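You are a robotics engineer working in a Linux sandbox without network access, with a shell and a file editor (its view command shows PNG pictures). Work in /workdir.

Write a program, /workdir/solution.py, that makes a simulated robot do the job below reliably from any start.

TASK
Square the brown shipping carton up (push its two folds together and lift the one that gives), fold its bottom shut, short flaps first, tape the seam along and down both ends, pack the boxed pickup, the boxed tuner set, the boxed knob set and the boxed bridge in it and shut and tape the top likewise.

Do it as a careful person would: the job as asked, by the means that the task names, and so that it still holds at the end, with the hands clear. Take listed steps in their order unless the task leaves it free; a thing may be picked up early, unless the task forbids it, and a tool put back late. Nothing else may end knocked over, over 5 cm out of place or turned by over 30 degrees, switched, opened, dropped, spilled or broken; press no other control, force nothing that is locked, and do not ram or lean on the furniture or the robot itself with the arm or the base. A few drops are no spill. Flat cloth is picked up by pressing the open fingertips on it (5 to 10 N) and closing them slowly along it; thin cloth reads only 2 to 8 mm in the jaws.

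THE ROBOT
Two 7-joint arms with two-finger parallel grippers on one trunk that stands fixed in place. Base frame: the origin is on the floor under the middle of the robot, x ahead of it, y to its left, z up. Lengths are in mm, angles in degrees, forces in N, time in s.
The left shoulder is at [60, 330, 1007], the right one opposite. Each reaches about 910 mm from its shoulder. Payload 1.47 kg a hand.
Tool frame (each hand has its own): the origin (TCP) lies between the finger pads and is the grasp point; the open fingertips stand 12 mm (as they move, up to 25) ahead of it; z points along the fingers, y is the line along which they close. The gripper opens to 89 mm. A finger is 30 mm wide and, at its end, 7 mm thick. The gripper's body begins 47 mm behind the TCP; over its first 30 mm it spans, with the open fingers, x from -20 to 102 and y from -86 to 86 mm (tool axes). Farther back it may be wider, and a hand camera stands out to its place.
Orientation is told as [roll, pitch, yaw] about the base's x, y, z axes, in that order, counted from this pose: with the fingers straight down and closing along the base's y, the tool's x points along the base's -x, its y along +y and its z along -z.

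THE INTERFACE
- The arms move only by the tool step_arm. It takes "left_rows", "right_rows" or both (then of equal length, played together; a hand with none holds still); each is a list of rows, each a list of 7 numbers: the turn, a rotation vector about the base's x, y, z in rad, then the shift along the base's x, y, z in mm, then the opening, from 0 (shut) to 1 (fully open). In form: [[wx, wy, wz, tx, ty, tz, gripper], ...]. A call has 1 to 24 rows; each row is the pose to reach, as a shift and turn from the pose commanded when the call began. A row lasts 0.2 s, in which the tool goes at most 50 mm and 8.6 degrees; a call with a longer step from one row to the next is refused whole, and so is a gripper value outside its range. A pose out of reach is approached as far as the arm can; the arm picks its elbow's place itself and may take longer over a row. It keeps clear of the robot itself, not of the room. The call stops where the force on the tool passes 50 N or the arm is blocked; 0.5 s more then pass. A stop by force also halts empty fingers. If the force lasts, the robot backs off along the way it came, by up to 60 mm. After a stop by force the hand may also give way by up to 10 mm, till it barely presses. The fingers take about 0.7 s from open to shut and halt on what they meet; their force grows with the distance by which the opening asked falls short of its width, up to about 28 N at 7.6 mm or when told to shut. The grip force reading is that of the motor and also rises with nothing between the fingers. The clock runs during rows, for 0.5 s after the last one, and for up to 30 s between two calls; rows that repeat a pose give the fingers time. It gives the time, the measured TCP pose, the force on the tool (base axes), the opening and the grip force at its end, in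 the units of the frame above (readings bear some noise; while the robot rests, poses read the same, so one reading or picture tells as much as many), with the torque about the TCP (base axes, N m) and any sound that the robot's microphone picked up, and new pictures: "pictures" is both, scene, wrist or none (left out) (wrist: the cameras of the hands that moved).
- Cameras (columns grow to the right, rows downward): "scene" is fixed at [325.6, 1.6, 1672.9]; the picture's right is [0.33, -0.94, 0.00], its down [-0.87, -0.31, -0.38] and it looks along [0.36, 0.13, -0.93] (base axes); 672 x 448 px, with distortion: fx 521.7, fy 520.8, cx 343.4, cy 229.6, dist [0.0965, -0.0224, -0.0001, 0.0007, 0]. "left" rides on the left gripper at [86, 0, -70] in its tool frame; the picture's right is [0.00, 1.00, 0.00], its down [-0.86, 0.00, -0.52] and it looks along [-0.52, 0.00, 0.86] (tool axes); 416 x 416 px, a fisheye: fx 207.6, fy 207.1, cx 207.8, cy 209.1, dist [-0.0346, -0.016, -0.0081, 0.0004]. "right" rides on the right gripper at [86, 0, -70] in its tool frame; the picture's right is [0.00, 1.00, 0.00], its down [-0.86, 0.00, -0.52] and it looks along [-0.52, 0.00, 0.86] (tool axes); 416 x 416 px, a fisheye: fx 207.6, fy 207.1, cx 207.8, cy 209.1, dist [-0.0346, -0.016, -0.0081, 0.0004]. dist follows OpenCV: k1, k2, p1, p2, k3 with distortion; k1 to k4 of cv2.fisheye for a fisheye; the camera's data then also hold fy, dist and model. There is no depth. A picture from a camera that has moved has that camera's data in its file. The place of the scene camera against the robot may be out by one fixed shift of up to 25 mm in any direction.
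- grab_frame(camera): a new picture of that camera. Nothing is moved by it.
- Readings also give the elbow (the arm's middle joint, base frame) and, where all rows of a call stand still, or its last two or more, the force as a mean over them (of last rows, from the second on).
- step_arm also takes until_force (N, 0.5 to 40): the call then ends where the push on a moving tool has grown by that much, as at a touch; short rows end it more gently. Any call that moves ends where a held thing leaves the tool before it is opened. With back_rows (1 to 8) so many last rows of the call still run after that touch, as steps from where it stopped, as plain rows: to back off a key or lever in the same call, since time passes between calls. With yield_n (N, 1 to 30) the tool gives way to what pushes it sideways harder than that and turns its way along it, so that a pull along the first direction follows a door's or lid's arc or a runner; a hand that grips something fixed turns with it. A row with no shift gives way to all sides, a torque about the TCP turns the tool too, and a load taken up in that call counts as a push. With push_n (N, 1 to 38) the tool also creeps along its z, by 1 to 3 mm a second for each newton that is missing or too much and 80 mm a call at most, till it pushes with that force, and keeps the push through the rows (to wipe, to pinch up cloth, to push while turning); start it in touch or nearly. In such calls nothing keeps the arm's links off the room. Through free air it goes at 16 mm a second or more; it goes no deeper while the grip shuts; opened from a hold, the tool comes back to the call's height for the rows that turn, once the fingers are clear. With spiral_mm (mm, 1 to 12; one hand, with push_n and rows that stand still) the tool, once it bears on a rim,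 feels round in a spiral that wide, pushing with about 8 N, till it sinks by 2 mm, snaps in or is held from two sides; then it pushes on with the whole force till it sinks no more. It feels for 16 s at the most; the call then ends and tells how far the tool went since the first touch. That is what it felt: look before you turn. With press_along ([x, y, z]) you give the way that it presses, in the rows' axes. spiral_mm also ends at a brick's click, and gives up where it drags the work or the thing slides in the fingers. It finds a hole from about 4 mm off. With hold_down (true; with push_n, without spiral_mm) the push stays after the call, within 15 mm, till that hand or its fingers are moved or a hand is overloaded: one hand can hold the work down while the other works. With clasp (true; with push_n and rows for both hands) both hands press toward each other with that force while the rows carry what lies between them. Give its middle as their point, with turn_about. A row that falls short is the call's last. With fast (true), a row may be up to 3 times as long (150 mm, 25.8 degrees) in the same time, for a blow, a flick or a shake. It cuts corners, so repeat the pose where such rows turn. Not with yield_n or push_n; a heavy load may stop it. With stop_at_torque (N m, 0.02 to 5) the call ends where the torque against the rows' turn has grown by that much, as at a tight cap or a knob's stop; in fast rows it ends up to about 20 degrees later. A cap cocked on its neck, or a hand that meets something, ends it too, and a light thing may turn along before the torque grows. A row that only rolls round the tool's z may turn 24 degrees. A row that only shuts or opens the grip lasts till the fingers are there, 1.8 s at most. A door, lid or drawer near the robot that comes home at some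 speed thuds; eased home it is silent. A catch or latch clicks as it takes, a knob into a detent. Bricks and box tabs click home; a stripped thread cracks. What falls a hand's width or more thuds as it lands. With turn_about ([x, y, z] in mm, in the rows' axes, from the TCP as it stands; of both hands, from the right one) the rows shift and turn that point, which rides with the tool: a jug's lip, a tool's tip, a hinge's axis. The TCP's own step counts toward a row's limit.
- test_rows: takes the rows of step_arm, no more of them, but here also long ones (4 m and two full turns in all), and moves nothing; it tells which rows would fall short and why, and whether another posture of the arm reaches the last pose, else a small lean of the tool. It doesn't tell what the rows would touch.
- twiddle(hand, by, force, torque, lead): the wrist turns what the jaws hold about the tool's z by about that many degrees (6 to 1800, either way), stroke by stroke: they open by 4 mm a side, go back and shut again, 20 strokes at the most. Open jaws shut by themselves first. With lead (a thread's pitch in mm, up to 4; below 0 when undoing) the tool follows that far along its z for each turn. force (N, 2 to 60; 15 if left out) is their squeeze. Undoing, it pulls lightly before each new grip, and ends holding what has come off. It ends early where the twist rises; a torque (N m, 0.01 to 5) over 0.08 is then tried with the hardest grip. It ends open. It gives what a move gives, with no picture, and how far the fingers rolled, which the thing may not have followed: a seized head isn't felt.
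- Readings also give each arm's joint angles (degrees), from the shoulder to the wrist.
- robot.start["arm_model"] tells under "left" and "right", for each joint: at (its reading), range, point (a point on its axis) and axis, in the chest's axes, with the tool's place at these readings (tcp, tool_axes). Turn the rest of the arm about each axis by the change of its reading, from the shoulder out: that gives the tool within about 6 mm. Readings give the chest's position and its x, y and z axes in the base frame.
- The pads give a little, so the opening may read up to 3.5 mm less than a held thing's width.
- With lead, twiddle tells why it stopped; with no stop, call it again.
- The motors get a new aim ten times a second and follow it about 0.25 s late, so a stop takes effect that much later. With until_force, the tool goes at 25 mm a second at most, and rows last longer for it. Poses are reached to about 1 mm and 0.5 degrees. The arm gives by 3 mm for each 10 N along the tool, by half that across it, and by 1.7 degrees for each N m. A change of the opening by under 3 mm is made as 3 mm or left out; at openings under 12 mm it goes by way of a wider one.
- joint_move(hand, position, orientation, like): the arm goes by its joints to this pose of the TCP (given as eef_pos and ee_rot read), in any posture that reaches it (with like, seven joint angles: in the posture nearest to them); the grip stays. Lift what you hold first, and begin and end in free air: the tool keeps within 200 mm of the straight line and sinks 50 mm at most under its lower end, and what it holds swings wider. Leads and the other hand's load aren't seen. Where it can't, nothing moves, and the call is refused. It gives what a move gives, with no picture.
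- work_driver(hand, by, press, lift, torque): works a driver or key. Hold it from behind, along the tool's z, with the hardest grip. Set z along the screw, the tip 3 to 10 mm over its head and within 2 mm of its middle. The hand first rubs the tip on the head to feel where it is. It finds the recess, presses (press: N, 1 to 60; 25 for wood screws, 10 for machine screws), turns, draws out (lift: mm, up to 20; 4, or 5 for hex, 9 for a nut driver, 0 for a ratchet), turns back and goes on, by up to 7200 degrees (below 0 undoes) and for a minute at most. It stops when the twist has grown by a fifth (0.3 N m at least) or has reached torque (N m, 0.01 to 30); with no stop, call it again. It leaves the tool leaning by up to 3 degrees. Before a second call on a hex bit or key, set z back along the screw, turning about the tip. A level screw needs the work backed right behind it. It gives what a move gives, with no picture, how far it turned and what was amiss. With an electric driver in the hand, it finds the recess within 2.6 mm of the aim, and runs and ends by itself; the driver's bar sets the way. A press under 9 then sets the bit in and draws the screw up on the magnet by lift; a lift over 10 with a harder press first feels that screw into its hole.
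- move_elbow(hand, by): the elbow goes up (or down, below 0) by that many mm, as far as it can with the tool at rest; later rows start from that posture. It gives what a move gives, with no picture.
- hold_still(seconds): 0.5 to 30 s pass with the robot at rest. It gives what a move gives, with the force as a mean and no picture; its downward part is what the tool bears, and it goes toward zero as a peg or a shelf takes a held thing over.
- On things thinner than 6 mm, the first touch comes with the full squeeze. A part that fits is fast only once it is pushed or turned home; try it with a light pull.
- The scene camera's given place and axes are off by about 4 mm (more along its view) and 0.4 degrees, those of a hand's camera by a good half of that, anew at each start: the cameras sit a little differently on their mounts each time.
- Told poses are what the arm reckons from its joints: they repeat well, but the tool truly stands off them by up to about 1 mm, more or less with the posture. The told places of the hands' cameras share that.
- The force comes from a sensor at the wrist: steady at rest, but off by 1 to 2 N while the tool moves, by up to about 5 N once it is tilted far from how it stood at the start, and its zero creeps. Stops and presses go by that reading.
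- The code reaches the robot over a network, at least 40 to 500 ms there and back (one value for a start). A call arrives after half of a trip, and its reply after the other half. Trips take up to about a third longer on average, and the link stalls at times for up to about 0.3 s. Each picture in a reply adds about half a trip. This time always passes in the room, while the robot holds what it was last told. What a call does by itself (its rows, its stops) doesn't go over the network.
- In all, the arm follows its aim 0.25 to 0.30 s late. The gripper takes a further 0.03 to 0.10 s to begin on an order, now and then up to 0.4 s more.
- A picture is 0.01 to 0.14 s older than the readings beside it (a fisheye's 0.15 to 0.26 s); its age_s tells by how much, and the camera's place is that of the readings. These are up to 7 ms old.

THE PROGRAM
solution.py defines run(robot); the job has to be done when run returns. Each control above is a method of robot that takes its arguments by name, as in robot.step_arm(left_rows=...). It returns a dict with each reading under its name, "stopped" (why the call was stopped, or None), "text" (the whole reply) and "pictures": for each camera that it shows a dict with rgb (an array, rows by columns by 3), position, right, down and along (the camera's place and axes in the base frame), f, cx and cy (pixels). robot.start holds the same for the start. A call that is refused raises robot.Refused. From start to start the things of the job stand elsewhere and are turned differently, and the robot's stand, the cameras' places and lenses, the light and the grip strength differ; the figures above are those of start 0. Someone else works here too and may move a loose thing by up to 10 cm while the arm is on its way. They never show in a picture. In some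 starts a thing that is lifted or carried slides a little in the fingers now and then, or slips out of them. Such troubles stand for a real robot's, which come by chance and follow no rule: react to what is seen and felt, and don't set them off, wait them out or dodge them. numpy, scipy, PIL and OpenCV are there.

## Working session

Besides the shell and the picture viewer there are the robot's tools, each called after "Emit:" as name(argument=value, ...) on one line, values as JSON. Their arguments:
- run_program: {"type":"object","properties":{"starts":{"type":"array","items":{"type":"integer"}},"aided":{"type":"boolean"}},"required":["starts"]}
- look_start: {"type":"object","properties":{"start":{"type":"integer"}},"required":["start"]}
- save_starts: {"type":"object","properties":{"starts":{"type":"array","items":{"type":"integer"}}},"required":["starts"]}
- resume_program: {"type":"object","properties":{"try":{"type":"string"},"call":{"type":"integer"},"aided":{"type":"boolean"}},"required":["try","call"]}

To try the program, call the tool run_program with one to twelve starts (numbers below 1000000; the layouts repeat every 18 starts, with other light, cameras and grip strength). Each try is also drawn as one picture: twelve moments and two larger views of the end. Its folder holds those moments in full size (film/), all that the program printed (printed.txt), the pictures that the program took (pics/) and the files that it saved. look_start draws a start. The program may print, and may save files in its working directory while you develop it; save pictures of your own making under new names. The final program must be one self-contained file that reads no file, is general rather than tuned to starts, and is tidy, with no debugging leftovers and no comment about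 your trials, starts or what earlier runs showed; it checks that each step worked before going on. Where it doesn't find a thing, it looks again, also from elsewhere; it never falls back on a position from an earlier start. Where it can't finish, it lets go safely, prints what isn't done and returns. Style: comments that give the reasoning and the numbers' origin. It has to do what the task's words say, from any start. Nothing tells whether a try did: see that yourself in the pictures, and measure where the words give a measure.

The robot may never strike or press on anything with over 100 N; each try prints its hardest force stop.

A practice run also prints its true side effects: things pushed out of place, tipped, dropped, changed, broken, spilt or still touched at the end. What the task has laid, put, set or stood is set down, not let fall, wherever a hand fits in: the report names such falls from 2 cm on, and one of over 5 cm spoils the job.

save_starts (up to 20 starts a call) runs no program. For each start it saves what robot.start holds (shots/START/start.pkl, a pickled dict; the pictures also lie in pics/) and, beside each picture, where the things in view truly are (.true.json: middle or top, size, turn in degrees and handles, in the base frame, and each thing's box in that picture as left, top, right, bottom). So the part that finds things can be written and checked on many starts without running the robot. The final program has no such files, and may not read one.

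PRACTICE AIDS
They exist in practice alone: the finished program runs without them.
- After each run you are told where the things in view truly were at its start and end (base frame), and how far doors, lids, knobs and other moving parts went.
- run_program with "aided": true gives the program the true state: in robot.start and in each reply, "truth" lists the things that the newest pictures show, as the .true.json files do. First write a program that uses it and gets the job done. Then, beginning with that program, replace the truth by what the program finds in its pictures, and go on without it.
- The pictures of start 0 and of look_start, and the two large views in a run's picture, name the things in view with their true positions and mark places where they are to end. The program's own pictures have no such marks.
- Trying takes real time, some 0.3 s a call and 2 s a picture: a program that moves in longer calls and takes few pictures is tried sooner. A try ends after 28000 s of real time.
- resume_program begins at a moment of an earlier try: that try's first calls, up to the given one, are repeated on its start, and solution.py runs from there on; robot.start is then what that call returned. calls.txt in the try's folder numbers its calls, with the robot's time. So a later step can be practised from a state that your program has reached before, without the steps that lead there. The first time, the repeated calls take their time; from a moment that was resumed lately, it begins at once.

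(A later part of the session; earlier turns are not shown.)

```bash
cd /workdir && ls && wc -l src/*.py && cat mka.sh && cat src/p0_head.py
```

```text
__pycache__
arms_gap.py
cam.py
dry.py
dry2.sh
ev.py
ik.py
kin.py
last.sh
lay.py
mk.sh
mka.sh
montage.py
mv.sh
pics
plan.py
py
reach.py
runs
shots
solution.py
src
src_old
start0
sub.py
tab.py
tmp
views.py
    17 src/e1.py
    18 src/e2.py
    15 src/e3.py
    20 src/e4.py
    24 src/e5.py
    15 src/e6.py
    10 src/e7.py
    19 src/e8.py
    29 src/f1.py
    26 src/f2.py
    21 src/f3.py
    39 src/f4.py
    39 src/f5.py
    20 src/f6.py
    14 src/f7.py
    16 src/g1.py
    21 src/g2.py
    21 src/g3.py
    10 src/g4.py
    22 src/g5.py
    17 src/g6.py
    15 src/g7.py
    34 src/g8.py
    20 src/h1.py
    31 src/i1.py
    19 src/i2.py
   406 src/p0_head.py
    99 src/p1_truth.py
   194 src/p1a_fit.py
   285 src/p1b_find.py
   226 src/p2_plan.py
   575 src/p3_steps.py
   412 src/p4_run.py
    89 src/p9_dev.py
    19 src/x1.py
     6 src/x2.py
    44 src/x3.py
    13 src/x4.py
    29 src/x5.py
   136 src/xlib.py
  3085 total
#!/bin/bash
cd /workdir; ./mk.sh src/p0_head.py src/p1a_fit.py src/p1b_find.py src/p2_plan.py src/p3_steps.py src/p4_run.py "$@"
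"""Set up a shipping carton, tape its bottom, pack four boxes and tape its top.

Lengths are in mm, angles in degrees and forces in N, all in the base frame.
A carton's own axes are e (along the seam, away from the robot) and u (across
it, to the left). Sizes of the carton, the gun, the boxes and the hand were
measured on the things themselves; where they stand is always taken from
pictures.
"""
import itertools
import math
import re
from collections import namedtuple
from functools import partial

import cv2
import numpy as np
from scipy import ndimage
from scipy.spatial.transform import Rotation

X, Y, Z = np.eye(3)
HANDS = {'left': 1, 'right': -1}        # the side of the robot that each is on
OTHER = {'left': 'right', 'right': 'left'}
TABLE = 740.0

# The carton. Flaps hinge on the middle of the 3.5 mm board.
BOARD = 3.5
HALF_LONG, HALF_WIDE, HALF_HIGH = 108.75, 78.25, 50.5   # outside of the walls
LONG_HINGE, LONG_RISE, LONG_FLAP = 76.5, 51.0, 75.0
SHORT_HINGE, SHORT_RISE, SHORT_FLAP = 107.0, 47.0, 77.0
LID = LONG_RISE + BOARD / 2             # middle of the walls to a shut end
ON_FLAPS = TABLE + LONG_RISE + LONG_FLAP    # height of that middle, bottom up
UPRIGHT = TABLE + LID                       # and standing on the taped bottom
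FLOOR = TABLE + 7.5                         # two layers of flaps
FLAT_DEEP, FLAT_WIDE = 126.0, 180.0         # half sizes when it lies flat

# The boxes in the order of packing: size, and the end of the carton they go to.
# Two stacks of equal height (64 mm) leave the most room under the short flaps.
BOXES = {'pickup': ((90, 52, 36), -1), 'tuner set': ((100, 50, 34), 1),
         'knob set': ((75, 45, 30), 1), 'bridge': ((88, 48, 28), -1)}

# The gun, in the axes of the hand that holds it (x to its tip, y to the
# roller's side, z across it), from the grip just behind the roll.
GUN_HALF = 29.0
ROLLER, ROLLER_RADIUS = np.array([183.5, 33.5, 0.0]), 12.0
ROLL, ROLL_RADIUS = np.array([79.5, -26.5, 0.0]), 55.0
HUB = ROLL - 25.5 * Z                   # the middle of the roll's face that the camera sees
HANDLE_END, HANDLE_HALF = -112.0, 12.0


class Trouble(Exception):
    """A step didn't work; the message says what was seen or felt."""


class FellShort(Trouble):
    """An arm didn't reach its pose, though nothing was in its way."""


class Dropped(Trouble):
    """A held thing left the fingers."""

    def __init__(self, message, where):
        super().__init__(message)
        self.where = where


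# ------------------------------------------------------------------ geometry

def sin(degrees):
    return math.sin(math.radians(degrees))


def cos(degrees):
    return math.cos(math.radians(degrees))


def wrap(degrees, period=360):
    return (degrees + period / 2) % period - period / 2


def bearing(v):
    return math.degrees(math.atan2(v[1], v[0]))


def norm(v):
    return float(np.linalg.norm(v))


def unit(v):
    return np.asarray(v, float) / norm(v)


def turn(axis, degrees):
    return Rotation.from_rotvec(unit(axis) * math.radians(degrees)).as_matrix()


def rotation_vector(R):
    return Rotation.from_matrix(R).as_rotvec()


def axes(z, x):
    """The orientation with this z axis and its x as near to `x` as can be."""
    z = unit(z)
    x = unit(x - z * (x @ z))
    return np.column_stack([x, np.cross(z, x), z])


class Place:
    """Where a thing stands on the table: its middle and its turn about z."""

    def __init__(self, x, y, z, yaw):
        self.c, self.yaw = np.array([x, y, z], float), float(yaw)
        self.e = np.array([cos(yaw), sin(yaw), 0.0])
        self.u = np.cross(Z, self.e)
        self.R = np.column_stack([self.e, self.u, Z])

    def __repr__(self):
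        return '(%.0f, %.0f) turned %.0f' % (*self.c[:2], self.yaw)

    def at(self, e=0.0, u=0.0, z=0.0):
        return self.c + self.R @ (e, u, z)

    def raised(self, z):
        return Place(*self.c[:2], z, self.yaw)

    def towards(self, other, share):
        return Place(*(self.c + share * (other.c - self.c)), self.yaw + share * (other.yaw - self.yaw))

    def off(self, other):
        """About how far its corners lie from those at the other place."""
        return norm((self.c - other.c)[:2]) + abs(wrap(self.yaw - other.yaw, 180))

    def corners(self, *half):
        return self.c + np.array(list(itertools.product(*((-h, h) for h in half)))) @ self.R.T

    def gap(self, points, *half):
        """Least distance of the points from a block here (below 0: inside)."""
        over = np.abs((points - self.c) @ self.R)[:, :len(half)] - half
        outside = np.linalg.norm(np.maximum(over, 0), axis=1)
        return float((outside + np.minimum(over.max(axis=1), 0)).min())


class Box(Place):
    """One of the boxes as it rests: its size along e, u and z, and whether its printed top is up."""

    def __init__(self, name, size, printed, place):
        super().__init__(*place.c, place.yaw)
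        self.name, self.size, self.printed = name, np.array(size, float), printed

    def at_place(self, place):
        return Box(self.name, self.size, self.printed, place)


# ------------------------------------------------------------------ the hand

Pose = namedtuple('Pose', 'p R grip', defaults=[None])     # grip None: as it is
JAWS = 89.0
PAD = 15.0      # half the width of a finger


def tip_length(grip):
    """The fingertips swing forward as the jaws close."""
    return float(np.interp(grip, [0, 0.35, 0.7, 1], [25, 24.5, 21.5, 12]))


def leaning(camera_side, lean=0.0, up=Z):
    """Fingers against `up`, the wrist leaning over to the camera's side."""
    side = unit(camera_side)
    return axes(-cos(lean) * up - sin(lean) * side, side)


def tips(point, R, grip, edge=0.0):
    """The fingers' ends at `point`; `edge` picks a place across their width."""
    return Pose(point - R @ (edge, 0, tip_length(grip)), R, grip)


def touching(point, normal, R, grip):
    """The foremost edge of the fingers on the plane through `point`."""
    ahead = PAD * abs(normal @ R[:, 0]) + (JAWS / 2 * grip + 7) * abs(normal @ R[:, 1])
    return tips(point + ahead * normal, R, grip)


def shifted(pose, by, grip=None):
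    return Pose(pose.p + by, pose.R, pose.grip if grip is None else grip)


def moved_with(pose, old, new):
    """A pose planned for a thing at `old`, for the same thing at `new`."""
    R = turn(Z, wrap(new.yaw - old.yaw, 180))
    return Pose(new.c + R @ (pose.p - old.c), R @ pose.R, pose.grip)


def hand_outline(pose):
    """Points on the outside of the hand and the wrist."""
    w = pose.grip * JAWS
    rings = [(15, w / 2 + 7, tip_length(pose.grip)), (15, w / 2 + 13, -15), (8, 52 + 0.42 * w, -50),
             (30, 54, -50), (34, 54, -105), (37, 54, -160), (42, 42, -205), (48, 48, -250)]
    points = [(i * x, j * y, z) for x, y, z in rings for i in (-1, 0, 1) for j in (-1, 0, 1)]
    camera = itertools.product((75, 110), (-13, 13), (-63, -97))
    plug = itertools.product((-58,), (-15, 15), (-80, -118))
    return pose.p + np.array([*points, *camera, *plug]) @ pose.R.T


def from_shoulder(hand, point):
    return point - (60, 330 * HANDS[hand], 1007)


def stretch(hand, pose):
    """Distance from the shoulder to the wrist; the straight arm makes 649.

    The wrist lies 247 behind the TCP and 76 to the side, which the arm turns
    to the shoulder (both from the arm's model).
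    """
    z = pose.R[:, 2]
    v = from_shoulder(hand, pose.p - 247 * z)
    return math.hypot(v @ z, norm(np.cross(v, z)) - 76)


def within_reach(hand, pose):
    """The pose, drawn towards the shoulder as far as the reach needs."""
    home = -unit(from_shoulder(hand, pose.p) * (1, 1, 0))
    while stretch(hand, pose) > 632:
        pose = shifted(pose, 5 * home)
    return pose


def posture(hand, pose):
    """The joint angles that give a pose with the elbow straight up.

    From the arm's model: upper arm and forearm are 297.7 and 351.2 long and
    cranked by 10.2 and 12.7 degrees. The side to which the wrist's offset points
    depends on the forearm's direction, so a few rounds are needed.
    """
    side, x, z = HANDS[hand], pose.R[:, 0], pose.R[:, 2]
    flange = from_shoulder(hand, pose.p - 247 * z)
    forearm = unit(flange) - 0.7 * Z
    for _ in range(4):
        offset = unit(forearm - z * (forearm @ z))
        wrist = flange - 76 * offset
        reach, out = min(max(norm(wrist), 60), 648), unit(wrist * (1, 1, 0))
        at_shoulder, at_wrist = (math.degrees(math.acos((a * a + reach ** 2 - b * b) / (2 * a * reach)))
                                 for a, b in ((297.7, 351.2), (351.2, 297.7)))
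        shoulder = bearing((wrist[2], wrist @ out)) - at_shoulder - 10.2
        elbow = at_shoulder + at_wrist + 22.9
        forearm = sin(shoulder + elbow) * out + cos(shoulder + elbow) * Z
    across = np.array([-out[1], out[0], 0])
    under = cos(shoulder + elbow) * out - sin(shoulder + elbow) * Z
    return [-side * bearing(out), shoulder, 0, elbow, -side * bearing((z @ under, z @ across)),
            math.degrees(math.acos(np.clip(forearm @ z, -1, 1))), side * bearing((x @ offset, pose.R[:, 1] @ offset))]


def strain(hand, pose):
    """Degrees by which a pose comes near the joints' limits or the wrist's singularity."""
    _, shoulder, _, elbow, roll, bend, spin = posture(hand, pose)
    return sum(max(0, over) for over in (-50 - shoulder, elbow - 168, abs(roll) - 155, 16 - bend, abs(spin) - 160,
                                         (stretch(hand, pose) - 610) / 2))


def twist(hand, pose):
    """The camera's side seen from the shoulder: the last joint's angle (limit 175)."""
    return wrap(bearing(pose.R[:, 0]) - bearing(from_shoulder(hand, pose.p)))


class Arms:
    """Turns lists of poses into rows, and keeps track of what was commanded."""

    def __init__(self, robot):
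        self.robot, self.now = robot, robot.start
        self.heard = ''
        self.holding = dict.fromkeys(HANDS)     # the name of what each hand holds,
        self.shut_to = dict.fromkeys(HANDS)     # and the width that it read
        self.clasping = False
        self.sent = {h: self.pose(h) for h in HANDS}
        self.aim = dict(self.sent)      # differs from `sent` only after a stop

    def pose(self, hand):
        turned = Rotation.from_euler('xyz', self.now[hand + '_ee_rot'], degrees=True).as_matrix()
        return Pose(np.array(self.now[hand + '_eef_pos'], float), turned @ np.diag([-1.0, 1.0, -1.0]),
                    min(1.0, self.width(hand) / JAWS))

    def force(self, hand):
        return np.array(self.now[hand + '_ft_force'], float)

    def width(self, hand):
        return self.now[hand + '_grip_width']

    def _call(self, control, **args):
        try:
            self.now = control(**args)
        except self.robot.Refused as refusal:
            raise Trouble('refused: %s' % refusal) from refusal

    def _rows(self, ways, mm, degrees):
        """Even steps along the ways; both hands reach each of their poses together."""
        last = {h: self.sent[h] for h in ways}
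        rows = []
        for i in range(max(map(len, ways.values()))):
            goal = {h: way[min(i, len(way) - 1)] for h, way in ways.items()}
            goal = {h: Pose(g.p, g.R, last[h].grip if g.grip is None else g.grip) for h, g in goal.items()}
            spin = {h: rotation_vector(goal[h].R @ last[h].R.T) for h in ways}
            count = max(1, *(math.ceil(max(norm(goal[h].p - last[h].p) / mm,
                                           math.degrees(norm(spin[h])) / degrees)) for h in ways))
            for share in np.arange(1, count + 1) / count:
                rows.append({h: Pose(last[h].p + share * (goal[h].p - last[h].p),
                                     Rotation.from_rotvec(share * spin[h]).as_matrix() @ last[h].R,
                                     goal[h].grip) for h in ways})
            last = goal
        return rows

    def _send(self, rows, until):
        args = {h + '_rows': [[*map(float, rotation_vector(row[h].R @ self.sent[h].R.T)),
                               *map(float, row[h].p - self.sent[h].p), float(row[h].grip)]
                              for row in rows] for h in rows[0]}
        if until:
            args['until_force'] = until
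        before = {h: self.pose(h) for h in HANDS}
        self._call(self.robot.step_arm, **args)
        self.heard += ' '.join(re.findall(r'heard:.*', self.now['text']))
        stopped = self.now['stopped']
        row = re.search(r'row (\d+)', stopped or '')
        done = min(int(row.group(1)), len(rows)) if row else len(rows)
        for h, pose in rows[done - 1].items():
            self.sent[h] = self.aim[h] = pose
        if stopped:
            # A stop sets the command of both hands to where they then were.
            for h in HANDS:
                there = self.pose(h) if h in rows[0] else before[h]
                self.sent[h] = Pose(there.p, there.R, self.sent[h].grip)
                if h in rows[0]:
                    self.aim[h] = self.sent[h]
        return stopped, done

    def move(self, mm=40, degrees=8, until=None, **ways):
        """Move the named hands through their poses, `mm` and `degrees` a row.

        With `until`, a push of that many N ends the move; tells if it did.
        """
        ways = {h: [way] if isinstance(way, Pose) else way for h, way in ways.items()}
        self.heard = ''
        rows = self._rows(ways, mm, degrees) if ways else []
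        while rows:
            stopped, done = self._send(rows[:24], until)
            self._check_held(stopped or '')
            if stopped:
                self._restore([h for h in HANDS if h not in ways])
                if until and 'as was asked' in stopped:
                    return True
                if 'left the tool' not in stopped:
                    raise Trouble(stopped)
                # That stop also comes when an empty hand just ends a push.
                rows = self._rows({h: [row[h] for row in rows[done - 1:]] for h in ways}, max(mm, 10), degrees)
            else:
                self._check_reached(ways)
                rows = rows[done:]
        return False

    def _restore(self, hands):
        """Give a hand that was bearing on something its push back after a stop."""
        for h in hands:
            if norm(self.aim[h].p - self.sent[h].p) > 1.5:
                self._send(self._rows({h: [self.aim[h]]}, 10, 4), None)

    def _check_held(self, stopped):
        for h, thing in self.holding.items():
            if thing and ('left the tool' in stopped and h + ' hand' in stopped or self.width(h) < self.shut_to[h] - 2.5):
                self.holding[h] = None
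                raise Dropped('the %s left the %s hand' % (thing, h), self.pose(h).p)

    def _check_reached(self, hands):
        for h in hands:
            pose = self.pose(h)
            # The arm gives by 0.6 mm for each N at the most.
            if norm(pose.p - self.sent[h].p) > 5 + 0.9 * norm(self.force(h)):
                self.sent[h] = self.aim[h] = Pose(pose.p, pose.R, self.sent[h].grip)
                raise FellShort('the %s hand fell short of its pose' % h)

    def both(self, way, **options):
        """Move both hands alike; `way` gives the poses for side 1 (left) or -1."""
        return self.move(**{h: way(side) for h, side in HANDS.items()}, **options)

    def grip(self, hand, grip):
        self.move(**{hand: shifted(self.aim[hand], 0, grip)})
        self.shut_to[hand] = self.width(hand)

    def swing(self, hand, goal):
        """The way to `goal` within reach, turning the wrist round the side that its joint allows."""
        start, way = self.aim[hand], []
        turned = twist(hand, goal) - twist(hand, start)
        count = math.ceil(max(abs(turned) / 31, norm(goal.p - start.p) / 155))
        for share in np.arange(1, count) / max(count, 1):
            p = start.p + share * (goal.p - start.p)
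            heading = twist(hand, start) + share * turned + bearing(from_shoulder(hand, p))
            z = start.R[:, 2] + share * (goal.R[:, 2] - start.R[:, 2])
            way.append(within_reach(hand, Pose(p, axes(z, turn(Z, heading) @ X), goal.grip)))
        return way + [goal]

    def elbow_up(self, hand):
        """Undo the drift of the posture, which rows alone let grow, at the pose held."""
        pose = self.aim[hand]
        if np.abs(np.subtract(self.now[hand + '_joint angles'], posture(hand, pose))).max() > 25:
            self.joint_move(hand, pose)

    def joint_move(self, hand, pose):
        angles = Rotation.from_matrix(pose.R @ np.diag([-1.0, 1.0, -1.0])).as_euler('xyz', degrees=True)
        self._call(self.robot.joint_move, hand=hand, position=pose.p.tolist(), orientation=angles.tolist(),
                   like=[float(a) for a in posture(hand, pose)])
        self.sent[hand] = self.aim[hand] = self.pose(hand)._replace(grip=self.sent[hand].grip)
```

```bash
cd /workdir && cat src/p3_steps.py
```

```text
# ------------------------------------------------------------------ the carton

def press(arms, hand, normal, force, free, stiffness, limit=12):
    """Go on against a surface until it pushes back with about `force`.

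    `free` is the force read in free air. Tells how far the hand had to go.
    """
    gone = 0.0
    for _ in range(3 + limit // 4):
        missing = force - (arms.force(hand) - free) @ normal
        if abs(missing) < 0.25 * force:
            return gone
        step = float(np.clip(missing / stiffness, -4, 4))
        gone += step
        if abs(gone) > limit:
            break
        arms.move(**{hand: shifted(arms.aim[hand], -step * normal)})
    raise Trouble('the %s hand does not feel the surface where it was seen' % hand)


def on_top(flat, side, height):
    return tips(flat.at(0, 110 * side, height), leaning(side * flat.u), 0.7)


def beside_fold(flat, side, height):
    return tips(flat.at(0, (FLAT_WIDE + 8) * side, height), leaning(side * flat.u), 0.7, -PAD)


def slide_flat(arms, flat, goal):
    """Press on the flat carton's walls and take it along: pads grip twice as well as the table."""
    # Along the line in which they close, the fingers give and creep by about 10 mm.
    goal = Place(*(goal.c + np.clip((goal.c - flat.c) @ flat.e, -10, 10) * flat.e), goal.yaw)
    free = {h: arms.force(h) for h in HANDS}
    arms.both(lambda s: on_top(flat, s, 2 * BOARD), mm=6)
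    for h in HANDS:
        press(arms, h, Z, 7, free[h], 3)
    height = {side: arms.aim[h].p[2] - tip_length(0.7) - TABLE for h, side in HANDS.items()}
    arms.both(lambda s: [on_top(flat.towards(goal, k / 4), s, height[s]) for k in range(1, 5)], mm=10, degrees=2)
    arms.both(lambda s: on_top(goal, s, 60), mm=15)


def clasp(place, pitch, half):
    """Fingertips on both long walls, `half` from the middle, the hands pitched about u."""
    def pose(side):
        # Leaning out by 35 degrees clears the flaps. Pitched back, a hand also has to lean out
        # further than its shoulder lies, or it comes in line with its forearm and the wrist locks.
        out = side * place.u
        reach = from_shoulder('left' if side > 0 else 'right', place.c)
        most = np.clip(bearing((reach @ place.e, -reach @ out)) + 2, 35, 58)
        R = leaning(out, np.interp(pitch, [-25, 0], [most, 35]), up=cos(pitch) * Z + sin(pitch) * place.e)
        return tips(place.c + half * out, R, 0.7, edge=-PAD)
    return pose


SQUEEZE = HALF_WIDE - 5     # the arms' give makes 5 mm about 10 N, ten times the carton's weight
TURN_HEIGHT = TABLE + 175   # the flaps' corners swing 165 round the middle of the walls


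def pitches(back_at, ahead_at):
    """(strain, pitch back, pitch ahead) for a quarter turn between two places.

    Pitched back too far, a hand comes in line with its forearm; pitched ahead
    too far, it is out of reach.
    """
    def cost(back):
        return sum(strain(hand, clasp(place, pitch, SQUEEZE)(side)) for hand, side in HANDS.items()
                   for place, pitch in ((back_at, back), (ahead_at, back + 90))) + 0.01 * abs(back + 25)
    return min((cost(back), back, back + 90) for back in range(-50, -4, 5))


def lying_place(flat, mirror):
    """Where squaring up leaves the carton, on a short wall."""
    return Place(*flat.at(0, 25 * mirror, HALF_LONG), flat.yaw)


def quarter_turn(arms, start, goal, first, last):
    """Clasp the carton at `start`, lift it, pitch it and set it down at `goal`."""
    def through(steps, **speed):
        arms.both(lambda s: [clasp(*step)(s) for step in steps], **speed)

    through([(start, first, SQUEEZE)], mm=4)
    arms.clasping = True
    carried = [(start.towards(goal, k / 15).raised(TURN_HEIGHT + 30 * sin(12 * k)), first + (last - first) * k / 15,
                SQUEEZE) for k in range(16)]
    through(carried + [(goal.raised(goal.c[2] + 12), last, SQUEEZE)], mm=20)
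    down = goal.raised(goal.c[2] - 3)
    through([(down, last, SQUEEZE)], mm=4)
    arms.clasping = False
    through([(down, last, HALF_WIDE + 6), (down, last, HALF_WIDE + 25)], mm=7)


def square_up(arms, flat, mirror, goal):
    """Open the flat carton to a tube and stand it at `goal`, bottom up.

    `mirror` is 1 where the short panel on top lies to the left, else -1.
    The carton is a four-bar linkage. Pushed together, both folds rise round the
    crease beneath. Its creases keep only about 0.6 of a bend, so they are bent
    on to 135 degrees before the tube is rolled on to a short wall.
    """
    u = mirror * flat.u

    def folds(opened, tilt, squeeze, sink, long_lean, short_lean, shift):
        crease = flat.c + (shift - 30) * u + 3 * Z
        give = 3 * min(1, opened / 60) - squeeze
        long = crease + 210 * (cos(tilt) * u + sin(tilt) * Z) + give * u
        short = crease + 150 * (sin(opened - tilt) * Z - cos(opened - tilt) * u) - give * u
        long[2] = max(long[2] - sink / 3, TABLE + 2)
        short[2] = max(short[2] - sink, TABLE + 2 + 2 * PAD * sin(short_lean))
        return {mirror: tips(long, leaning(u, long_lean), 0.7, -PAD),
                -mirror: tips(short, leaning(-u, short_lean), 0.7, -PAD)}

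    def through(stages, **speed):
        arms.both(lambda s: [folds(*stage)[s] for stage in stages], **speed)

    def span():
        return norm(arms.pose('left').p - arms.pose('right').p)

    def push():
        return (arms.force('left') - arms.force('right')) @ flat.u / 2

    if arms.both(lambda s: beside_fold(flat, s, 2), mm=5, until=6):
        raise Trouble('a finger came down on something beside the folds')
    # Lying flat, the linkage is near its dead point. It starts to give, slowly, at about 30 N
    # once the folds are free to rise. If it only comes up as a plank, it is laid down and
    # taken afresh: pushed harder in the air, it would snap open and hit the table.
    arms.clasping = True
    for force in (35, 39, 41):
        squeeze = 17
        for _ in range(5):
            through([(0, 0, squeeze, 0, 0, 0, 0)], mm=5)
            if push() > force - 1.5:
                break
            squeeze += min(4, (force + 1 - push()) / 2)     # a millimetre a side adds about 2 N
        flat_span = span()
        through([(opened, opened * 5 / 12, squeeze, 0, 0, 0, 0) for opened in (3, 6, 6, 6, 6, 6, 8, 10, 12, 12, 12, 15, 18)])
        if push() < 10:                     # this far open, it still pushes back with over 20 N
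            arms.clasping = False
            raise Trouble('the folds slipped out of the fingers')
        if span() < flat_span - 2.2:        # half of what 18 degrees make
            break
        through([(0, 0, give, 0, 0, 0, 0) for give in (10, -6)], mm=6)
    else:
        raise Trouble('the folds did not give')
    through([(24, 10, squeeze - 4, 0, 0, 0, 0)] * 4)
    through([(30, 12.5, 10, 3, 0, 0, 0), (36, 15, 5, 6, 0, 0, 0),
             (42, 18, 3, 7, 0, 0, 0), (60, 26, 2, 8, 4, 4, 15), (75, 33, 2, 9, 8, 8, 30), (90, 41, 2, 10, 12, 12, 50),
             (105, 50, 2, 10, 12, 12, 70), (120, 59, 2, 10, 12, 12, 90), (135, 68, 2, 10, 12, 12, 110),
             (137, 69, 2, 10, 12, 12, 110)], mm=20, degrees=4)
    through([(135, 76, 2, 10, 12, 22, 120), (126, 82, 2, 10, 12, 28, 125), (116, 87, 2, 10, 12, 32, 130)],
            mm=20, degrees=4)
    through([(108, 89, 2, 10, 12, 32, 130), (100, 90, 2, 10, 12, 32, 130), (95, 90, 2, 10, 12, 32, 130)],
            mm=20, degrees=4)
    # The upper fingers rest in the groove of their corner. Leaning by more than
    # their angle of friction (under 45 degrees), they slide out of it and down the wall.
    through([(95, 90, 2, 10, lean, 32, 130) for lean in (28, 44, 60)], degrees=6)
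    through([(95, 90, 2, 55, 60, 32, 130)], mm=4)
    # It would sag the way it came, so the hand on that side stays while the other moves up.
    free = 'right' if mirror == 1 else 'left'
    arms.move(mm=4, **{free: shifted(arms.aim[free], 15 * Z - 25 * u)})
    lying = lying_place(flat, mirror)
    first, last = pitches(*(lying, goal)[::mirror])[1:][::mirror]
    steps = [(60, 0.2, 82, 100), (40, 0.45, 81, 100), (20, 0.7, 80, 95), (0, 1, 80, 90)]
    arms.both(lambda s: [clasp(lying.raised(lying.c[2] + up), share * first, guard if s == mirror else other)(s)
                         for up, share, guard, other in steps], mm=20, degrees=5)
    quarter_turn(arms, lying, goal, first, last)


def turn_over(arms, carton, goal):
    """Two quarter turns, holding the walls 20 mm from their middle towards the open top.

    That keeps the hands above the gun and the boxes when the carton stands low.
    """
    _, last, first = pitches(goal, carton)
    lying = Place(*goal.at(-30)[:2], TABLE + HALF_LONG, goal.yaw)
    for start, end in ((carton.raised(ON_FLAPS - 20), lying), (lying, goal.raised(UPRIGHT + 20))):
        arms.both(lambda s: [clasp(start.raised(start.c[2] + 70), 20, HALF_WIDE + 40)(s),
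                             clasp(start, first, HALF_WIDE + 12)(s)], mm=25)
        quarter_turn(arms, start, end, first, last)


def slide_carton(arms, carton, goal):
    """Clasp the upright carton and slide it over the table."""
    start, end = carton.raised(UPRIGHT + 20), goal.raised(UPRIGHT + 20)
    arms.both(lambda s: [clasp(start.raised(UPRIGHT + 170), 0, HALF_WIDE + 40)(s),
                         clasp(start, 0, HALF_WIDE + 12)(s)], mm=25)
    arms.both(clasp(start, 0, SQUEEZE), mm=4)
    arms.both(lambda s: [clasp(start.towards(end, k / 3), 0, SQUEEZE)(s) for k in (1, 2, 3)], mm=12, degrees=3)
    arms.both(lambda s: [clasp(end, 0, HALF_WIDE + off)(s) for off in (6, 25)], mm=7)


def on_flap(carton, out, hinge, rise_, angle, along):
    """A point on the outside of a flap bent in by `angle`, and the normal there."""
    normal = cos(angle) * out + sin(angle) * Z
    point = carton.c + hinge * out + rise_ * Z + along * (cos(angle) * Z - sin(angle) * out)
    return point + BOARD / 2 * normal, normal


def end_hands(carton):
    """The hand for each end of the carton: the far one goes to the nearer arm."""
    return {1: 'left', -1: 'right'} if carton.c[1] > 0 else {1: 'right', -1: 'left'}


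def fold_short_flaps(arms, carton, deepest):
    """Bend in one short flap and then the other, the free hand backing the light carton.

    They keep about half of a bend, so they go well past flat. The fingers sweep the
    whole arc from upright, which meets a flap from outside however far it is bent.
    """
    hands = end_hands(carton)
    # Both lean back, for reach and to miss each other; the near one as far as its flap lets it.
    backing = {1: leaning(carton.e, -8), -1: leaning(carton.e, -45)}

    def flap(end, angle, along, off=0):
        point, normal = on_flap(carton, end * carton.e, SHORT_HINGE, SHORT_RISE, angle, along)
        R = leaning(carton.e, -15)
        if end < 0:     # 7 degrees towards its own arm is all that the long flaps leave room for
            R = turn(carton.e, -7 * HANDS[hands[end]]) @ leaning(carton.e, np.interp(angle, [80, 125], [-48, -25]))
        return touching(point + off * normal, normal, R, 0.0)

    def wall(end, off, up=0):
        return touching(carton.at(end * (HALF_LONG + off), 0, 30 + up), end * carton.e, backing[end], 0.0)

    def aside(end, pose):
        return shifted(pose, 110 * HANDS[hands[end]] * carton.u)

    def fold(end):
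        arms.move(mm=12, **{hands[end]: [flap(end, a, 62) for a in np.linspace(0, 60, 8)]})
        # From here on the push is mostly downward. The way back follows the same arc,
        # because going straight up would drag the carton along.
        way = [flap(end, a, 62 - (a - 60) / 10) for a in np.linspace(60, deepest[end], 8)]
        arms.move(mm=12, **{hands[end]: way + way[-1:] * 3, hands[-end]: wall(-end, 30)})
        arms.move(mm=20, **{hands[end]: way[::-2] + [flap(end, 40, 62), flap(end, 10, 80, 10)]})

    first = flap(1, 0, 62, 18)
    arms.move(**{hands[1]: [aside(1, flap(1, 0, 115, 20)), shifted(first, 25 * Z), first],
                 hands[-1]: [aside(-1, wall(-1, 50, 130)), wall(-1, 30, 30), wall(-1, 12)]})
    arms.move(mm=6, **{hands[-1]: wall(-1, 1)})
    fold(1)
    arms.move(mm=25, **{hands[1]: [wall(1, 18, 50), wall(1, 12)],
                        hands[-1]: [flap(-1, 0, 40, 35), flap(-1, 0, 62, 15)]})
    arms.move(mm=6, **{hands[1]: wall(1, 2)})
    fold(-1)
    arms.move(**{hands[end]: aside(end, flap(end, 0, 115, 20)) for end in (1, -1)})


def fold_long_flaps(arms, carton, starts):
    """Crease the long flaps one after the other while the short ones are held down."""
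    def edge(side, angle, up):
        point, _ = on_flap(carton, side * carton.u, LONG_HINGE, LONG_RISE, angle, LONG_FLAP)
        return tips(point + up * Z, leaning(side * carton.u, 15 + max(0, angle) * 2 / 3), 0.7, edge=-4)

    def face(side, angle, along, off=0):
        point, normal = on_flap(carton, side * carton.u, LONG_HINGE, LONG_RISE, angle, along)
        return touching(point + off * normal, normal, leaning(side * carton.u, 45), 0.7)

    def crease(hand, start):
        # Pushed on its face, the flap would shove the light carton away. Pressed
        # on its top edge, it folds with little push to the side.
        side = HANDS[hand]
        angles = np.linspace(start, max(45, start), 12)
        arms.move(mm=12, **{hand: [edge(side, start, 6)] + [edge(side, angle, -3.5) for angle in angles]})
        arms.move(mm=12, **{hand: [face(side, *step) for step in ((55, 66), (65, 60), (75, 56), (85, 54), (95, 54))]})

    def over_short_flaps(height):
        return tips(carton.at(0, 32, SHORT_RISE + height), leaning(carton.u), 1.0)

    arms.move(left=[over_short_flaps(130), over_short_flaps(60)],
              right=[edge(-1, starts[1], 60), edge(-1, starts[1], 20)])
    arms.move(mm=10, left=over_short_flaps(2))
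    crease('right', starts[1])
    # The right flap now holds the short ones, and the right hand the carton.
    arms.move(left=[over_short_flaps(115), edge(1, starts[0], 40), edge(1, starts[0], 20)])
    crease('left', starts[0])
    arms.both(lambda s: [face(s, angle, 54) for angle in (75, 60, 45, 30)] + [face(s, 20, 90, 50)], mm=20)


def holding_pose(carton, height):
    """A finger over each long flap at the near end, 30 mm from the seam.

    The hand leans away to the near left, which leaves the far half to the gun.
    """
    return tips(carton.at(-57, 0, LID + height), leaning(turn(Z, 129) @ carton.e, 45), 1.0, edge=PAD)


def hold_shut(arms, carton):
    """The left hand holds both long flaps down."""
    above = holding_pose(carton, 70)
    # Leaning sideways first keeps the hand out of line with its forearm, where the wrist is singular.
    arms.move(left=[Pose(above.p + 40 * Z, leaning(carton.u, 45)), above])
    free = arms.force('left')
    arms.move(mm=10, left=holding_pose(carton, -5))
    press(arms, 'left', Z, 13, free, 2)


# ------------------------------------------------------------------ the gun

# The gun's pitch: the angle from the seam ahead of it (towards the robot) up to
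# its handle. The blade meets the surface under the roller from 47 degrees on
# where the roller runs down a wall, so it passes the near wall at less.
FAR_PITCH, NEAR_PITCH = 102, 35
# The gun is heavy, rolls when it falls and lives by the table's edge, so
# it is carried low: with its roller 12 mm over the highest box.
LOW = TABLE + 36 + 12 + ROLLER_RADIUS


def gun_pose(roller, e, pitch):
    """The pose of a gun that stands on edge with its roller's middle at `roller`."""
    x = cos(pitch) * e - sin(pitch) * Z
    R = axes(np.cross(Z, e), x)
    return Pose(roller - R @ ROLLER, R)


def gun_grasp(place):
    return Pose(place.c + 2 * Z, leaning(place.e), 0.55)


class Gun:
    """The tape gun, from when the right hand takes it until it is put back."""

    def __init__(self, arms, eyes):
        self.arms, self.eyes = arms, eyes
        self.home = None        # where it was first found
        self.seat = None        # its pose in the tool frame; None while it is only shifted
        self.carton = None      # what it is working on

    def move(self, poses, **speed):
        """Move the gun, rather than the hand, through the poses."""
        turns = [pose.R @ self.seat.R.T for pose in poses]
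        self.arms.move(right=[Pose(pose.p - R @ self.seat.p, R) for pose, R in zip(poses, turns)], **speed)

    def check_seat(self, most=math.inf):
        """See how it now sits in the jaws; its roller may have strayed by `most` mm."""
        # The roll is out of the camera's sight only if the grip is near the handle's end.
        self.seat = self.eyes.gun_seat(self.seat) or Pose(85 * X, np.eye(3))
        if norm(self.seat.p + self.seat.R @ ROLLER - ROLLER) > most:
            raise Trouble('the gun has slid in the jaws')

    @staticmethod
    def rolling_up(place):
        """From lying to upright. Lifted flat, its weight would swing it down in the
        jaws, so it is first rolled up on the table over the rim of its roller."""
        pivot = place.at(0, -ROLLER[1] - ROLLER_RADIUS, -GUN_HALF - 2)
        rolled = [Pose(pivot + turn(place.e, a) @ (place.c - pivot), turn(place.e, a) @ leaning(place.e))
                  for a in (0, 5, 15, 25, 35, 45, 55, 70)]
        return rolled[:-1] + [Pose(rolled[-2].p + 30 * Z, rolled[-1].R), gun_pose(place.raised(LOW).at(105, -10), place.e, 40)]

    def grasp(self, pose):
        arms = self.arms
        if arms.move(mm=5, until=6, right=pose):
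            raise Trouble('the fingers came down on the gun')
        arms.grip('right', 0.0)
        if abs(arms.width('right') - 2 * HANDLE_HALF + 2) > 3:
            arms.grip('right', pose.grip)
            raise Trouble("the jaws did not find the gun's handle")
        arms.holding['right'] = 'gun'
        self.seat = self.carton = None

    def release(self):
        self.arms.holding['right'] = None
        self.arms.grip('right', 0.55)
        self.arms.move(right=shifted(self.arms.aim['right'], 120 * Z))

    def take(self, place):
        self.grasp(gun_grasp(place))
        self.seat = Pose(2 * Z, np.eye(3))
        self.move(self.rolling_up(place)[1:], mm=25, degrees=5)

    def put_back(self):
        if self.carton:
            self.lift_off()
        way = self.rolling_up(self.home)[::-1]
        self.move(way[:1], mm=30, degrees=6)
        self.check_seat()
        self.move(way[1:], mm=20, degrees=5)
        self.release()

    def lift_off(self):
        """From anywhere along the strip: off the carton, and down at its right."""
        hand, carton = self.arms.aim['right'], self.carton
        gun = Pose(hand.p + hand.R @ self.seat.p, hand.R @ self.seat.R)
        along, _, up = (gun.p + gun.R @ ROLLER - carton.c) @ carton.R
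        gun = shifted(gun, 18 * np.sign(along) * (abs(along) > HALF_LONG - 10) * carton.e)
        self.move([gun], mm=6)
        if along > HALF_LONG - 10:
            way = [shifted(gun, max(0, LOW - carton.c[2] - up) * Z), gun_pose(carton.raised(LOW).at(150, -150), carton.e, 75)]
        else:
            way = [shifted(gun, max(0, LID + 32 - up) * Z), gun_pose(carton.at(0, -130, LID + 32), carton.e, 45),
                   gun_pose(carton.raised(LOW).at(40, -155), carton.e, 45)]
        self.move(way, mm=30, degrees=6)
        self.carton = None

    def relay(self, grasp, start, goal):
        """Take the lying gun just over the table from one place to another, round the side that the wrist allows."""
        def pose(share, turned, up):
            R = turn(Z, share * turned)
            return Pose(start.towards(goal, share).at(z=up) + R @ (grasp.p - start.c), R @ grasp.R)

        def heading(pose):
            return twist('right', pose) + bearing(from_shoulder('right', pose.p))

        self.grasp(grasp)
        turned = heading(pose(1, goal.yaw - start.yaw, 0)) - heading(grasp)
        self.arms.move(mm=15, degrees=4, right=[pose(k / 8, turned, 10) for k in range(9)] + [pose(1, turned, 0)])
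        self.release()

    def tape(self, carton):
        """One strip: up the far wall, along the seam, down the near wall, cut."""
        arms, e = self.arms, carton.e
        error = np.zeros(3)     # what the roller felt: where the carton is, against where it was seen

        def roller(along, up, pitch, facing, force):
            """The roller on the carton at (along, up), where its surface is turned by
            `facing` from the far wall's (0) over the top's (90) to the near wall's (180)."""
            normal = cos(facing) * e + sin(facing) * Z
            pose = gun_pose(carton.at(along, 0, up) + ROLLER_RADIUS * normal + error, e, pitch)
            # Arm and grip give at the roller: 1.6 N/mm along the gun and 0.59 across
            # it, and the gun's own weight lowers it by up to 3 mm.
            x, y = pose.R[:, 0], pose.R[:, 1]
            return shifted(pose, -force * (x * (normal @ x) / 1.6 + y * (normal @ y) / 0.59) - 3 * cos(pitch) * y)

        def feel(facing, pitch, force, limit=12):
            """Press on with this force. On the top that corrects the height, elsewhere the place along the seam."""
            normal = cos(facing) * e + sin(facing) * Z
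            across = sin(pitch + facing) ** 2
            gone = press(arms, 'right', normal, force, free, 1 / (across / 0.59 + (1 - across) / 1.6), limit)
            error[:] -= gone * (Z if facing == 90 else e / cos(facing))

        def behind(aside, height):
            return touching(carton.at(50, aside, top + height), Z, leaning(carton.u, 30), 0.6)

        top, foot = LID, LID - 50
        self.move([gun_pose(carton.raised(LOW).at(150, -150), e, 75), gun_pose(carton.raised(LOW).at(140, -20), e, 95)],
                  mm=30, degrees=6)
        self.carton = carton
        self.check_seat(18)
        self.move([roller(HALF_LONG + 14, foot, FAR_PITCH, 0, 0)], mm=20)
        self.check_seat(18)
        free = arms.force('right')
        # The tape takes from about 4 N on. Across the gun, 6.5 N would pry the jaws open.
        self.move([roller(HALF_LONG, foot, FAR_PITCH, 0, 5.6)], mm=4)
        feel(0, FAR_PITCH, 5.6)
        self.move([roller(HALF_LONG, top - 8, 100, 0, 5.6)], mm=8)
        if 'rip' not in arms.heard:
            raise Trouble('no tape came off the roll')
        self.move([roller(HALF_LONG, top - 2, 100, 0, 5)]
                  + [roller(HALF_LONG - 1, top, 100 - f / 3, f, 5 + f / 60) for f in range(15, 91, 15)]
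                  + [roller(35, top, 64, 90, 6.5)], mm=8, degrees=4)
        self.check_seat(45)
        feel(90, 64, 6.5)
        # The tape now holds the flaps. The left hand makes way for the gun and then
        # holds the carton behind it, on the seam, so that the roller can't turn it.
        held = arms.aim['left']
        arms.move(left=[shifted(held, 40 * Z + 20 * carton.u), shifted(held, 50 * Z + 110 * carton.u), behind(130, 50)])
        self.move([roller(-30, top, 52, 90, 6), roller(-90, top, 42, 90, 5.5)], mm=10, degrees=4)
        arms.move(left=[behind(8, 30), behind(8, 12)])
        unloaded = arms.force('left')
        arms.move(mm=5, left=behind(8, -6))
        press(arms, 'left', Z, 15, unloaded, 2.5)
        feel(90, 42, 5.5)
        # Pushed up, the roller gives way towards the top, so under load it would hang on
        # the near edge. It goes round ever more lightly, and presses on again just below.
        self.move([roller(1 - HALF_LONG, top, 45 - facing / 18, facing, force)
                   for facing, force in ((90, 5), (105, 4), (120, 3), (135, 2), (150, 1), (165, 0))]
                  + [roller(-HALF_LONG - 3, top - 5, NEAR_PITCH, 180, 0)], mm=5, degrees=4)
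        # The carton may give way here, so both pushes are set afresh on the way down.
        for up in (top - 8, top - 29, foot):
            self.move([roller(-HALF_LONG, up, NEAR_PITCH, 180, 6.2)], mm=6)
            press(arms, 'left', Z, 15, unloaded, 2.5)
            feel(180, NEAR_PITCH, 6.2, 28)
        for pitch in (48, 55, 60, 65):
            self.move([roller(-HALF_LONG, foot, pitch, 180, 5.5)], degrees=3)
            if 'snap' in arms.heard:
                break
        else:
            raise Trouble('the blade did not cut the tape')
        self.lift_off()
        arms.move(left=behind(60, 80))


# ------------------------------------------------------------------ the boxes

GRIP_DEPTH = 15     # the knuckles of a hand that sets a box on the floor are then level with the hinges
HAND_BACK = 60      # a box's end sticks out this far behind the fingers, just beyond the hand's back
INSIDE_LONG = HALF_LONG - BOARD
CEILING = UPRIGHT + SHORT_RISE - BOARD / 2      # the underside of the shut short flaps
CARRY_HEIGHT = 1000.0


def slide_box(arms, hand, first, last):
    """Press on a box's top and take it along."""
    free = arms.force(hand)
    arms.move(mm=5, **{hand: shifted(first, -2 * Z)})
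    press(arms, hand, Z, 6, free, 2.2)
    arms.move(mm=12, **{hand: shifted(arms.aim[hand], last.p - first.p)})
    arms.move(**{hand: [shifted(last, 20 * Z), over(hand, last)]})


def over(hand, pose, height=CARRY_HEIGHT):
    return within_reach(hand, shifted(pose, (height - pose.p[2]) * Z))


def grasp_box(arms, hand, box, grasp):
    wide = box.size[1]
    if arms.move(mm=5, until=5, **{hand: grasp}):
        raise Trouble('the fingers came down on the ' + box.name)
    arms.grip(hand, (wide - 5.5) / JAWS)        # about 20 N, which spares the thin card
    if abs(arms.width(hand) - wide) > 3.5:
        arms.grip(hand, grasp.grip)
        raise Trouble('the jaws did not find the ' + box.name)
    arms.holding[hand] = box.name
    lifted = Pose(grasp.p, grasp.R)
    arms.move(mm=25, **{hand: [shifted(lifted, 60 * Z), over(hand, lifted)]})


def return_box(arms, hand, grasp):
    """Set a held box down where it was taken."""
    held = Pose(grasp.p, grasp.R)
    arms.move(**{hand: over(hand, arms.aim[hand])})
    arms.move(**{hand: arms.swing(hand, over(hand, held)) + [shifted(held, 40 * Z)]})
    arms.move(mm=5, until=5, **{hand: shifted(held, -3 * Z)})
    arms.holding[hand] = None
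    arms.grip(hand, grasp.grip)


def stack_pose(carton, size, end, level, gap):
    """The hand's pose that sets a box on `level`, `gap` from the wall at that end.

    The camera is over the carton's middle. Between the rigid walls the knuckles
    let the jaws open to 54 mm, and to 57 with the hand 14 degrees askew, which
    the 52 mm pickup needs to come free.
    """
    _, wide, high = size
    skew = 14 if wide > 51 else 0
    point = carton.at(end * (INSIDE_LONG - gap - HAND_BACK * cos(skew) - wide / 2 * sin(skew)))
    point[2] = level + high - GRIP_DEPTH
    R = leaning(turn(Z, skew) @ (-end * carton.e))
    return Pose(tips(point, R, wide / JAWS).p, R)


def entry_pose(seat, level):
    """Over the seat, with the box 12 mm above the open flaps."""
    return shifted(seat, (UPRIGHT + LONG_RISE + LONG_FLAP + 12 - level) * Z)


def set_box(arms, hand, box, carton, end, level, slack):
    """Lower the box until it is borne, at most `slack` over `level`, and let go.

    Tells on what level it rests, or None if it met something higher up and is still held.
    """
    wide = box.size[1]
    clear = stack_pose(carton, box.size, end, level, 14)
    # The two lower boxes leave 10 mm between them only if each lies against its end
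    # wall. So each is moved up to the wall, which at worst pushes the carton a little.
    seat = stack_pose(carton, box.size, end, level, -2 if level < FLOOR + 10 else 5)
    arms.move(mm=20, **{hand: entry_pose(clear, level)})
    if not arms.move(mm=8, until=6, **{hand: shifted(clear, max(FLOOR + 50 - level, 15) * Z)}):
        arms.move(mm=5, **{hand: shifted(seat, max(FLOOR + 46 - level, 12) * Z)})
        arms.move(mm=5, until=6, **{hand: shifted(seat, -12 * Z)})
    short = arms.pose(hand).p[2] - seat.p[2]
    if short > slack:
        arms.move(mm=15, **{hand: entry_pose(arms.aim[hand], level + short)})
        return None
    arms.holding[hand] = None
    arms.grip(hand, (wide + 3.3) / JAWS)
    arms.move(mm=8, **{hand: shifted(arms.aim[hand], 24 * Z)})
    # Once the fingers are over the box they shut, which draws the knuckles in from the flaps.
    arms.grip(hand, min(0.3, (wide - 8) / JAWS))
    if arms.width(hand) > wide - 5:
        arms.holding[hand] = box.name
        raise Trouble('the %s came up with the fingers' % box.name)
    arms.move(mm=20, **{hand: [shifted(arms.aim[hand], -14 * end * carton.e + 20 * Z), over(hand, clear)]})
    # Up to 14 mm come from the box sitting lower in the jaws, not from what it rests on.
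    return level + short * (short > 14)
```

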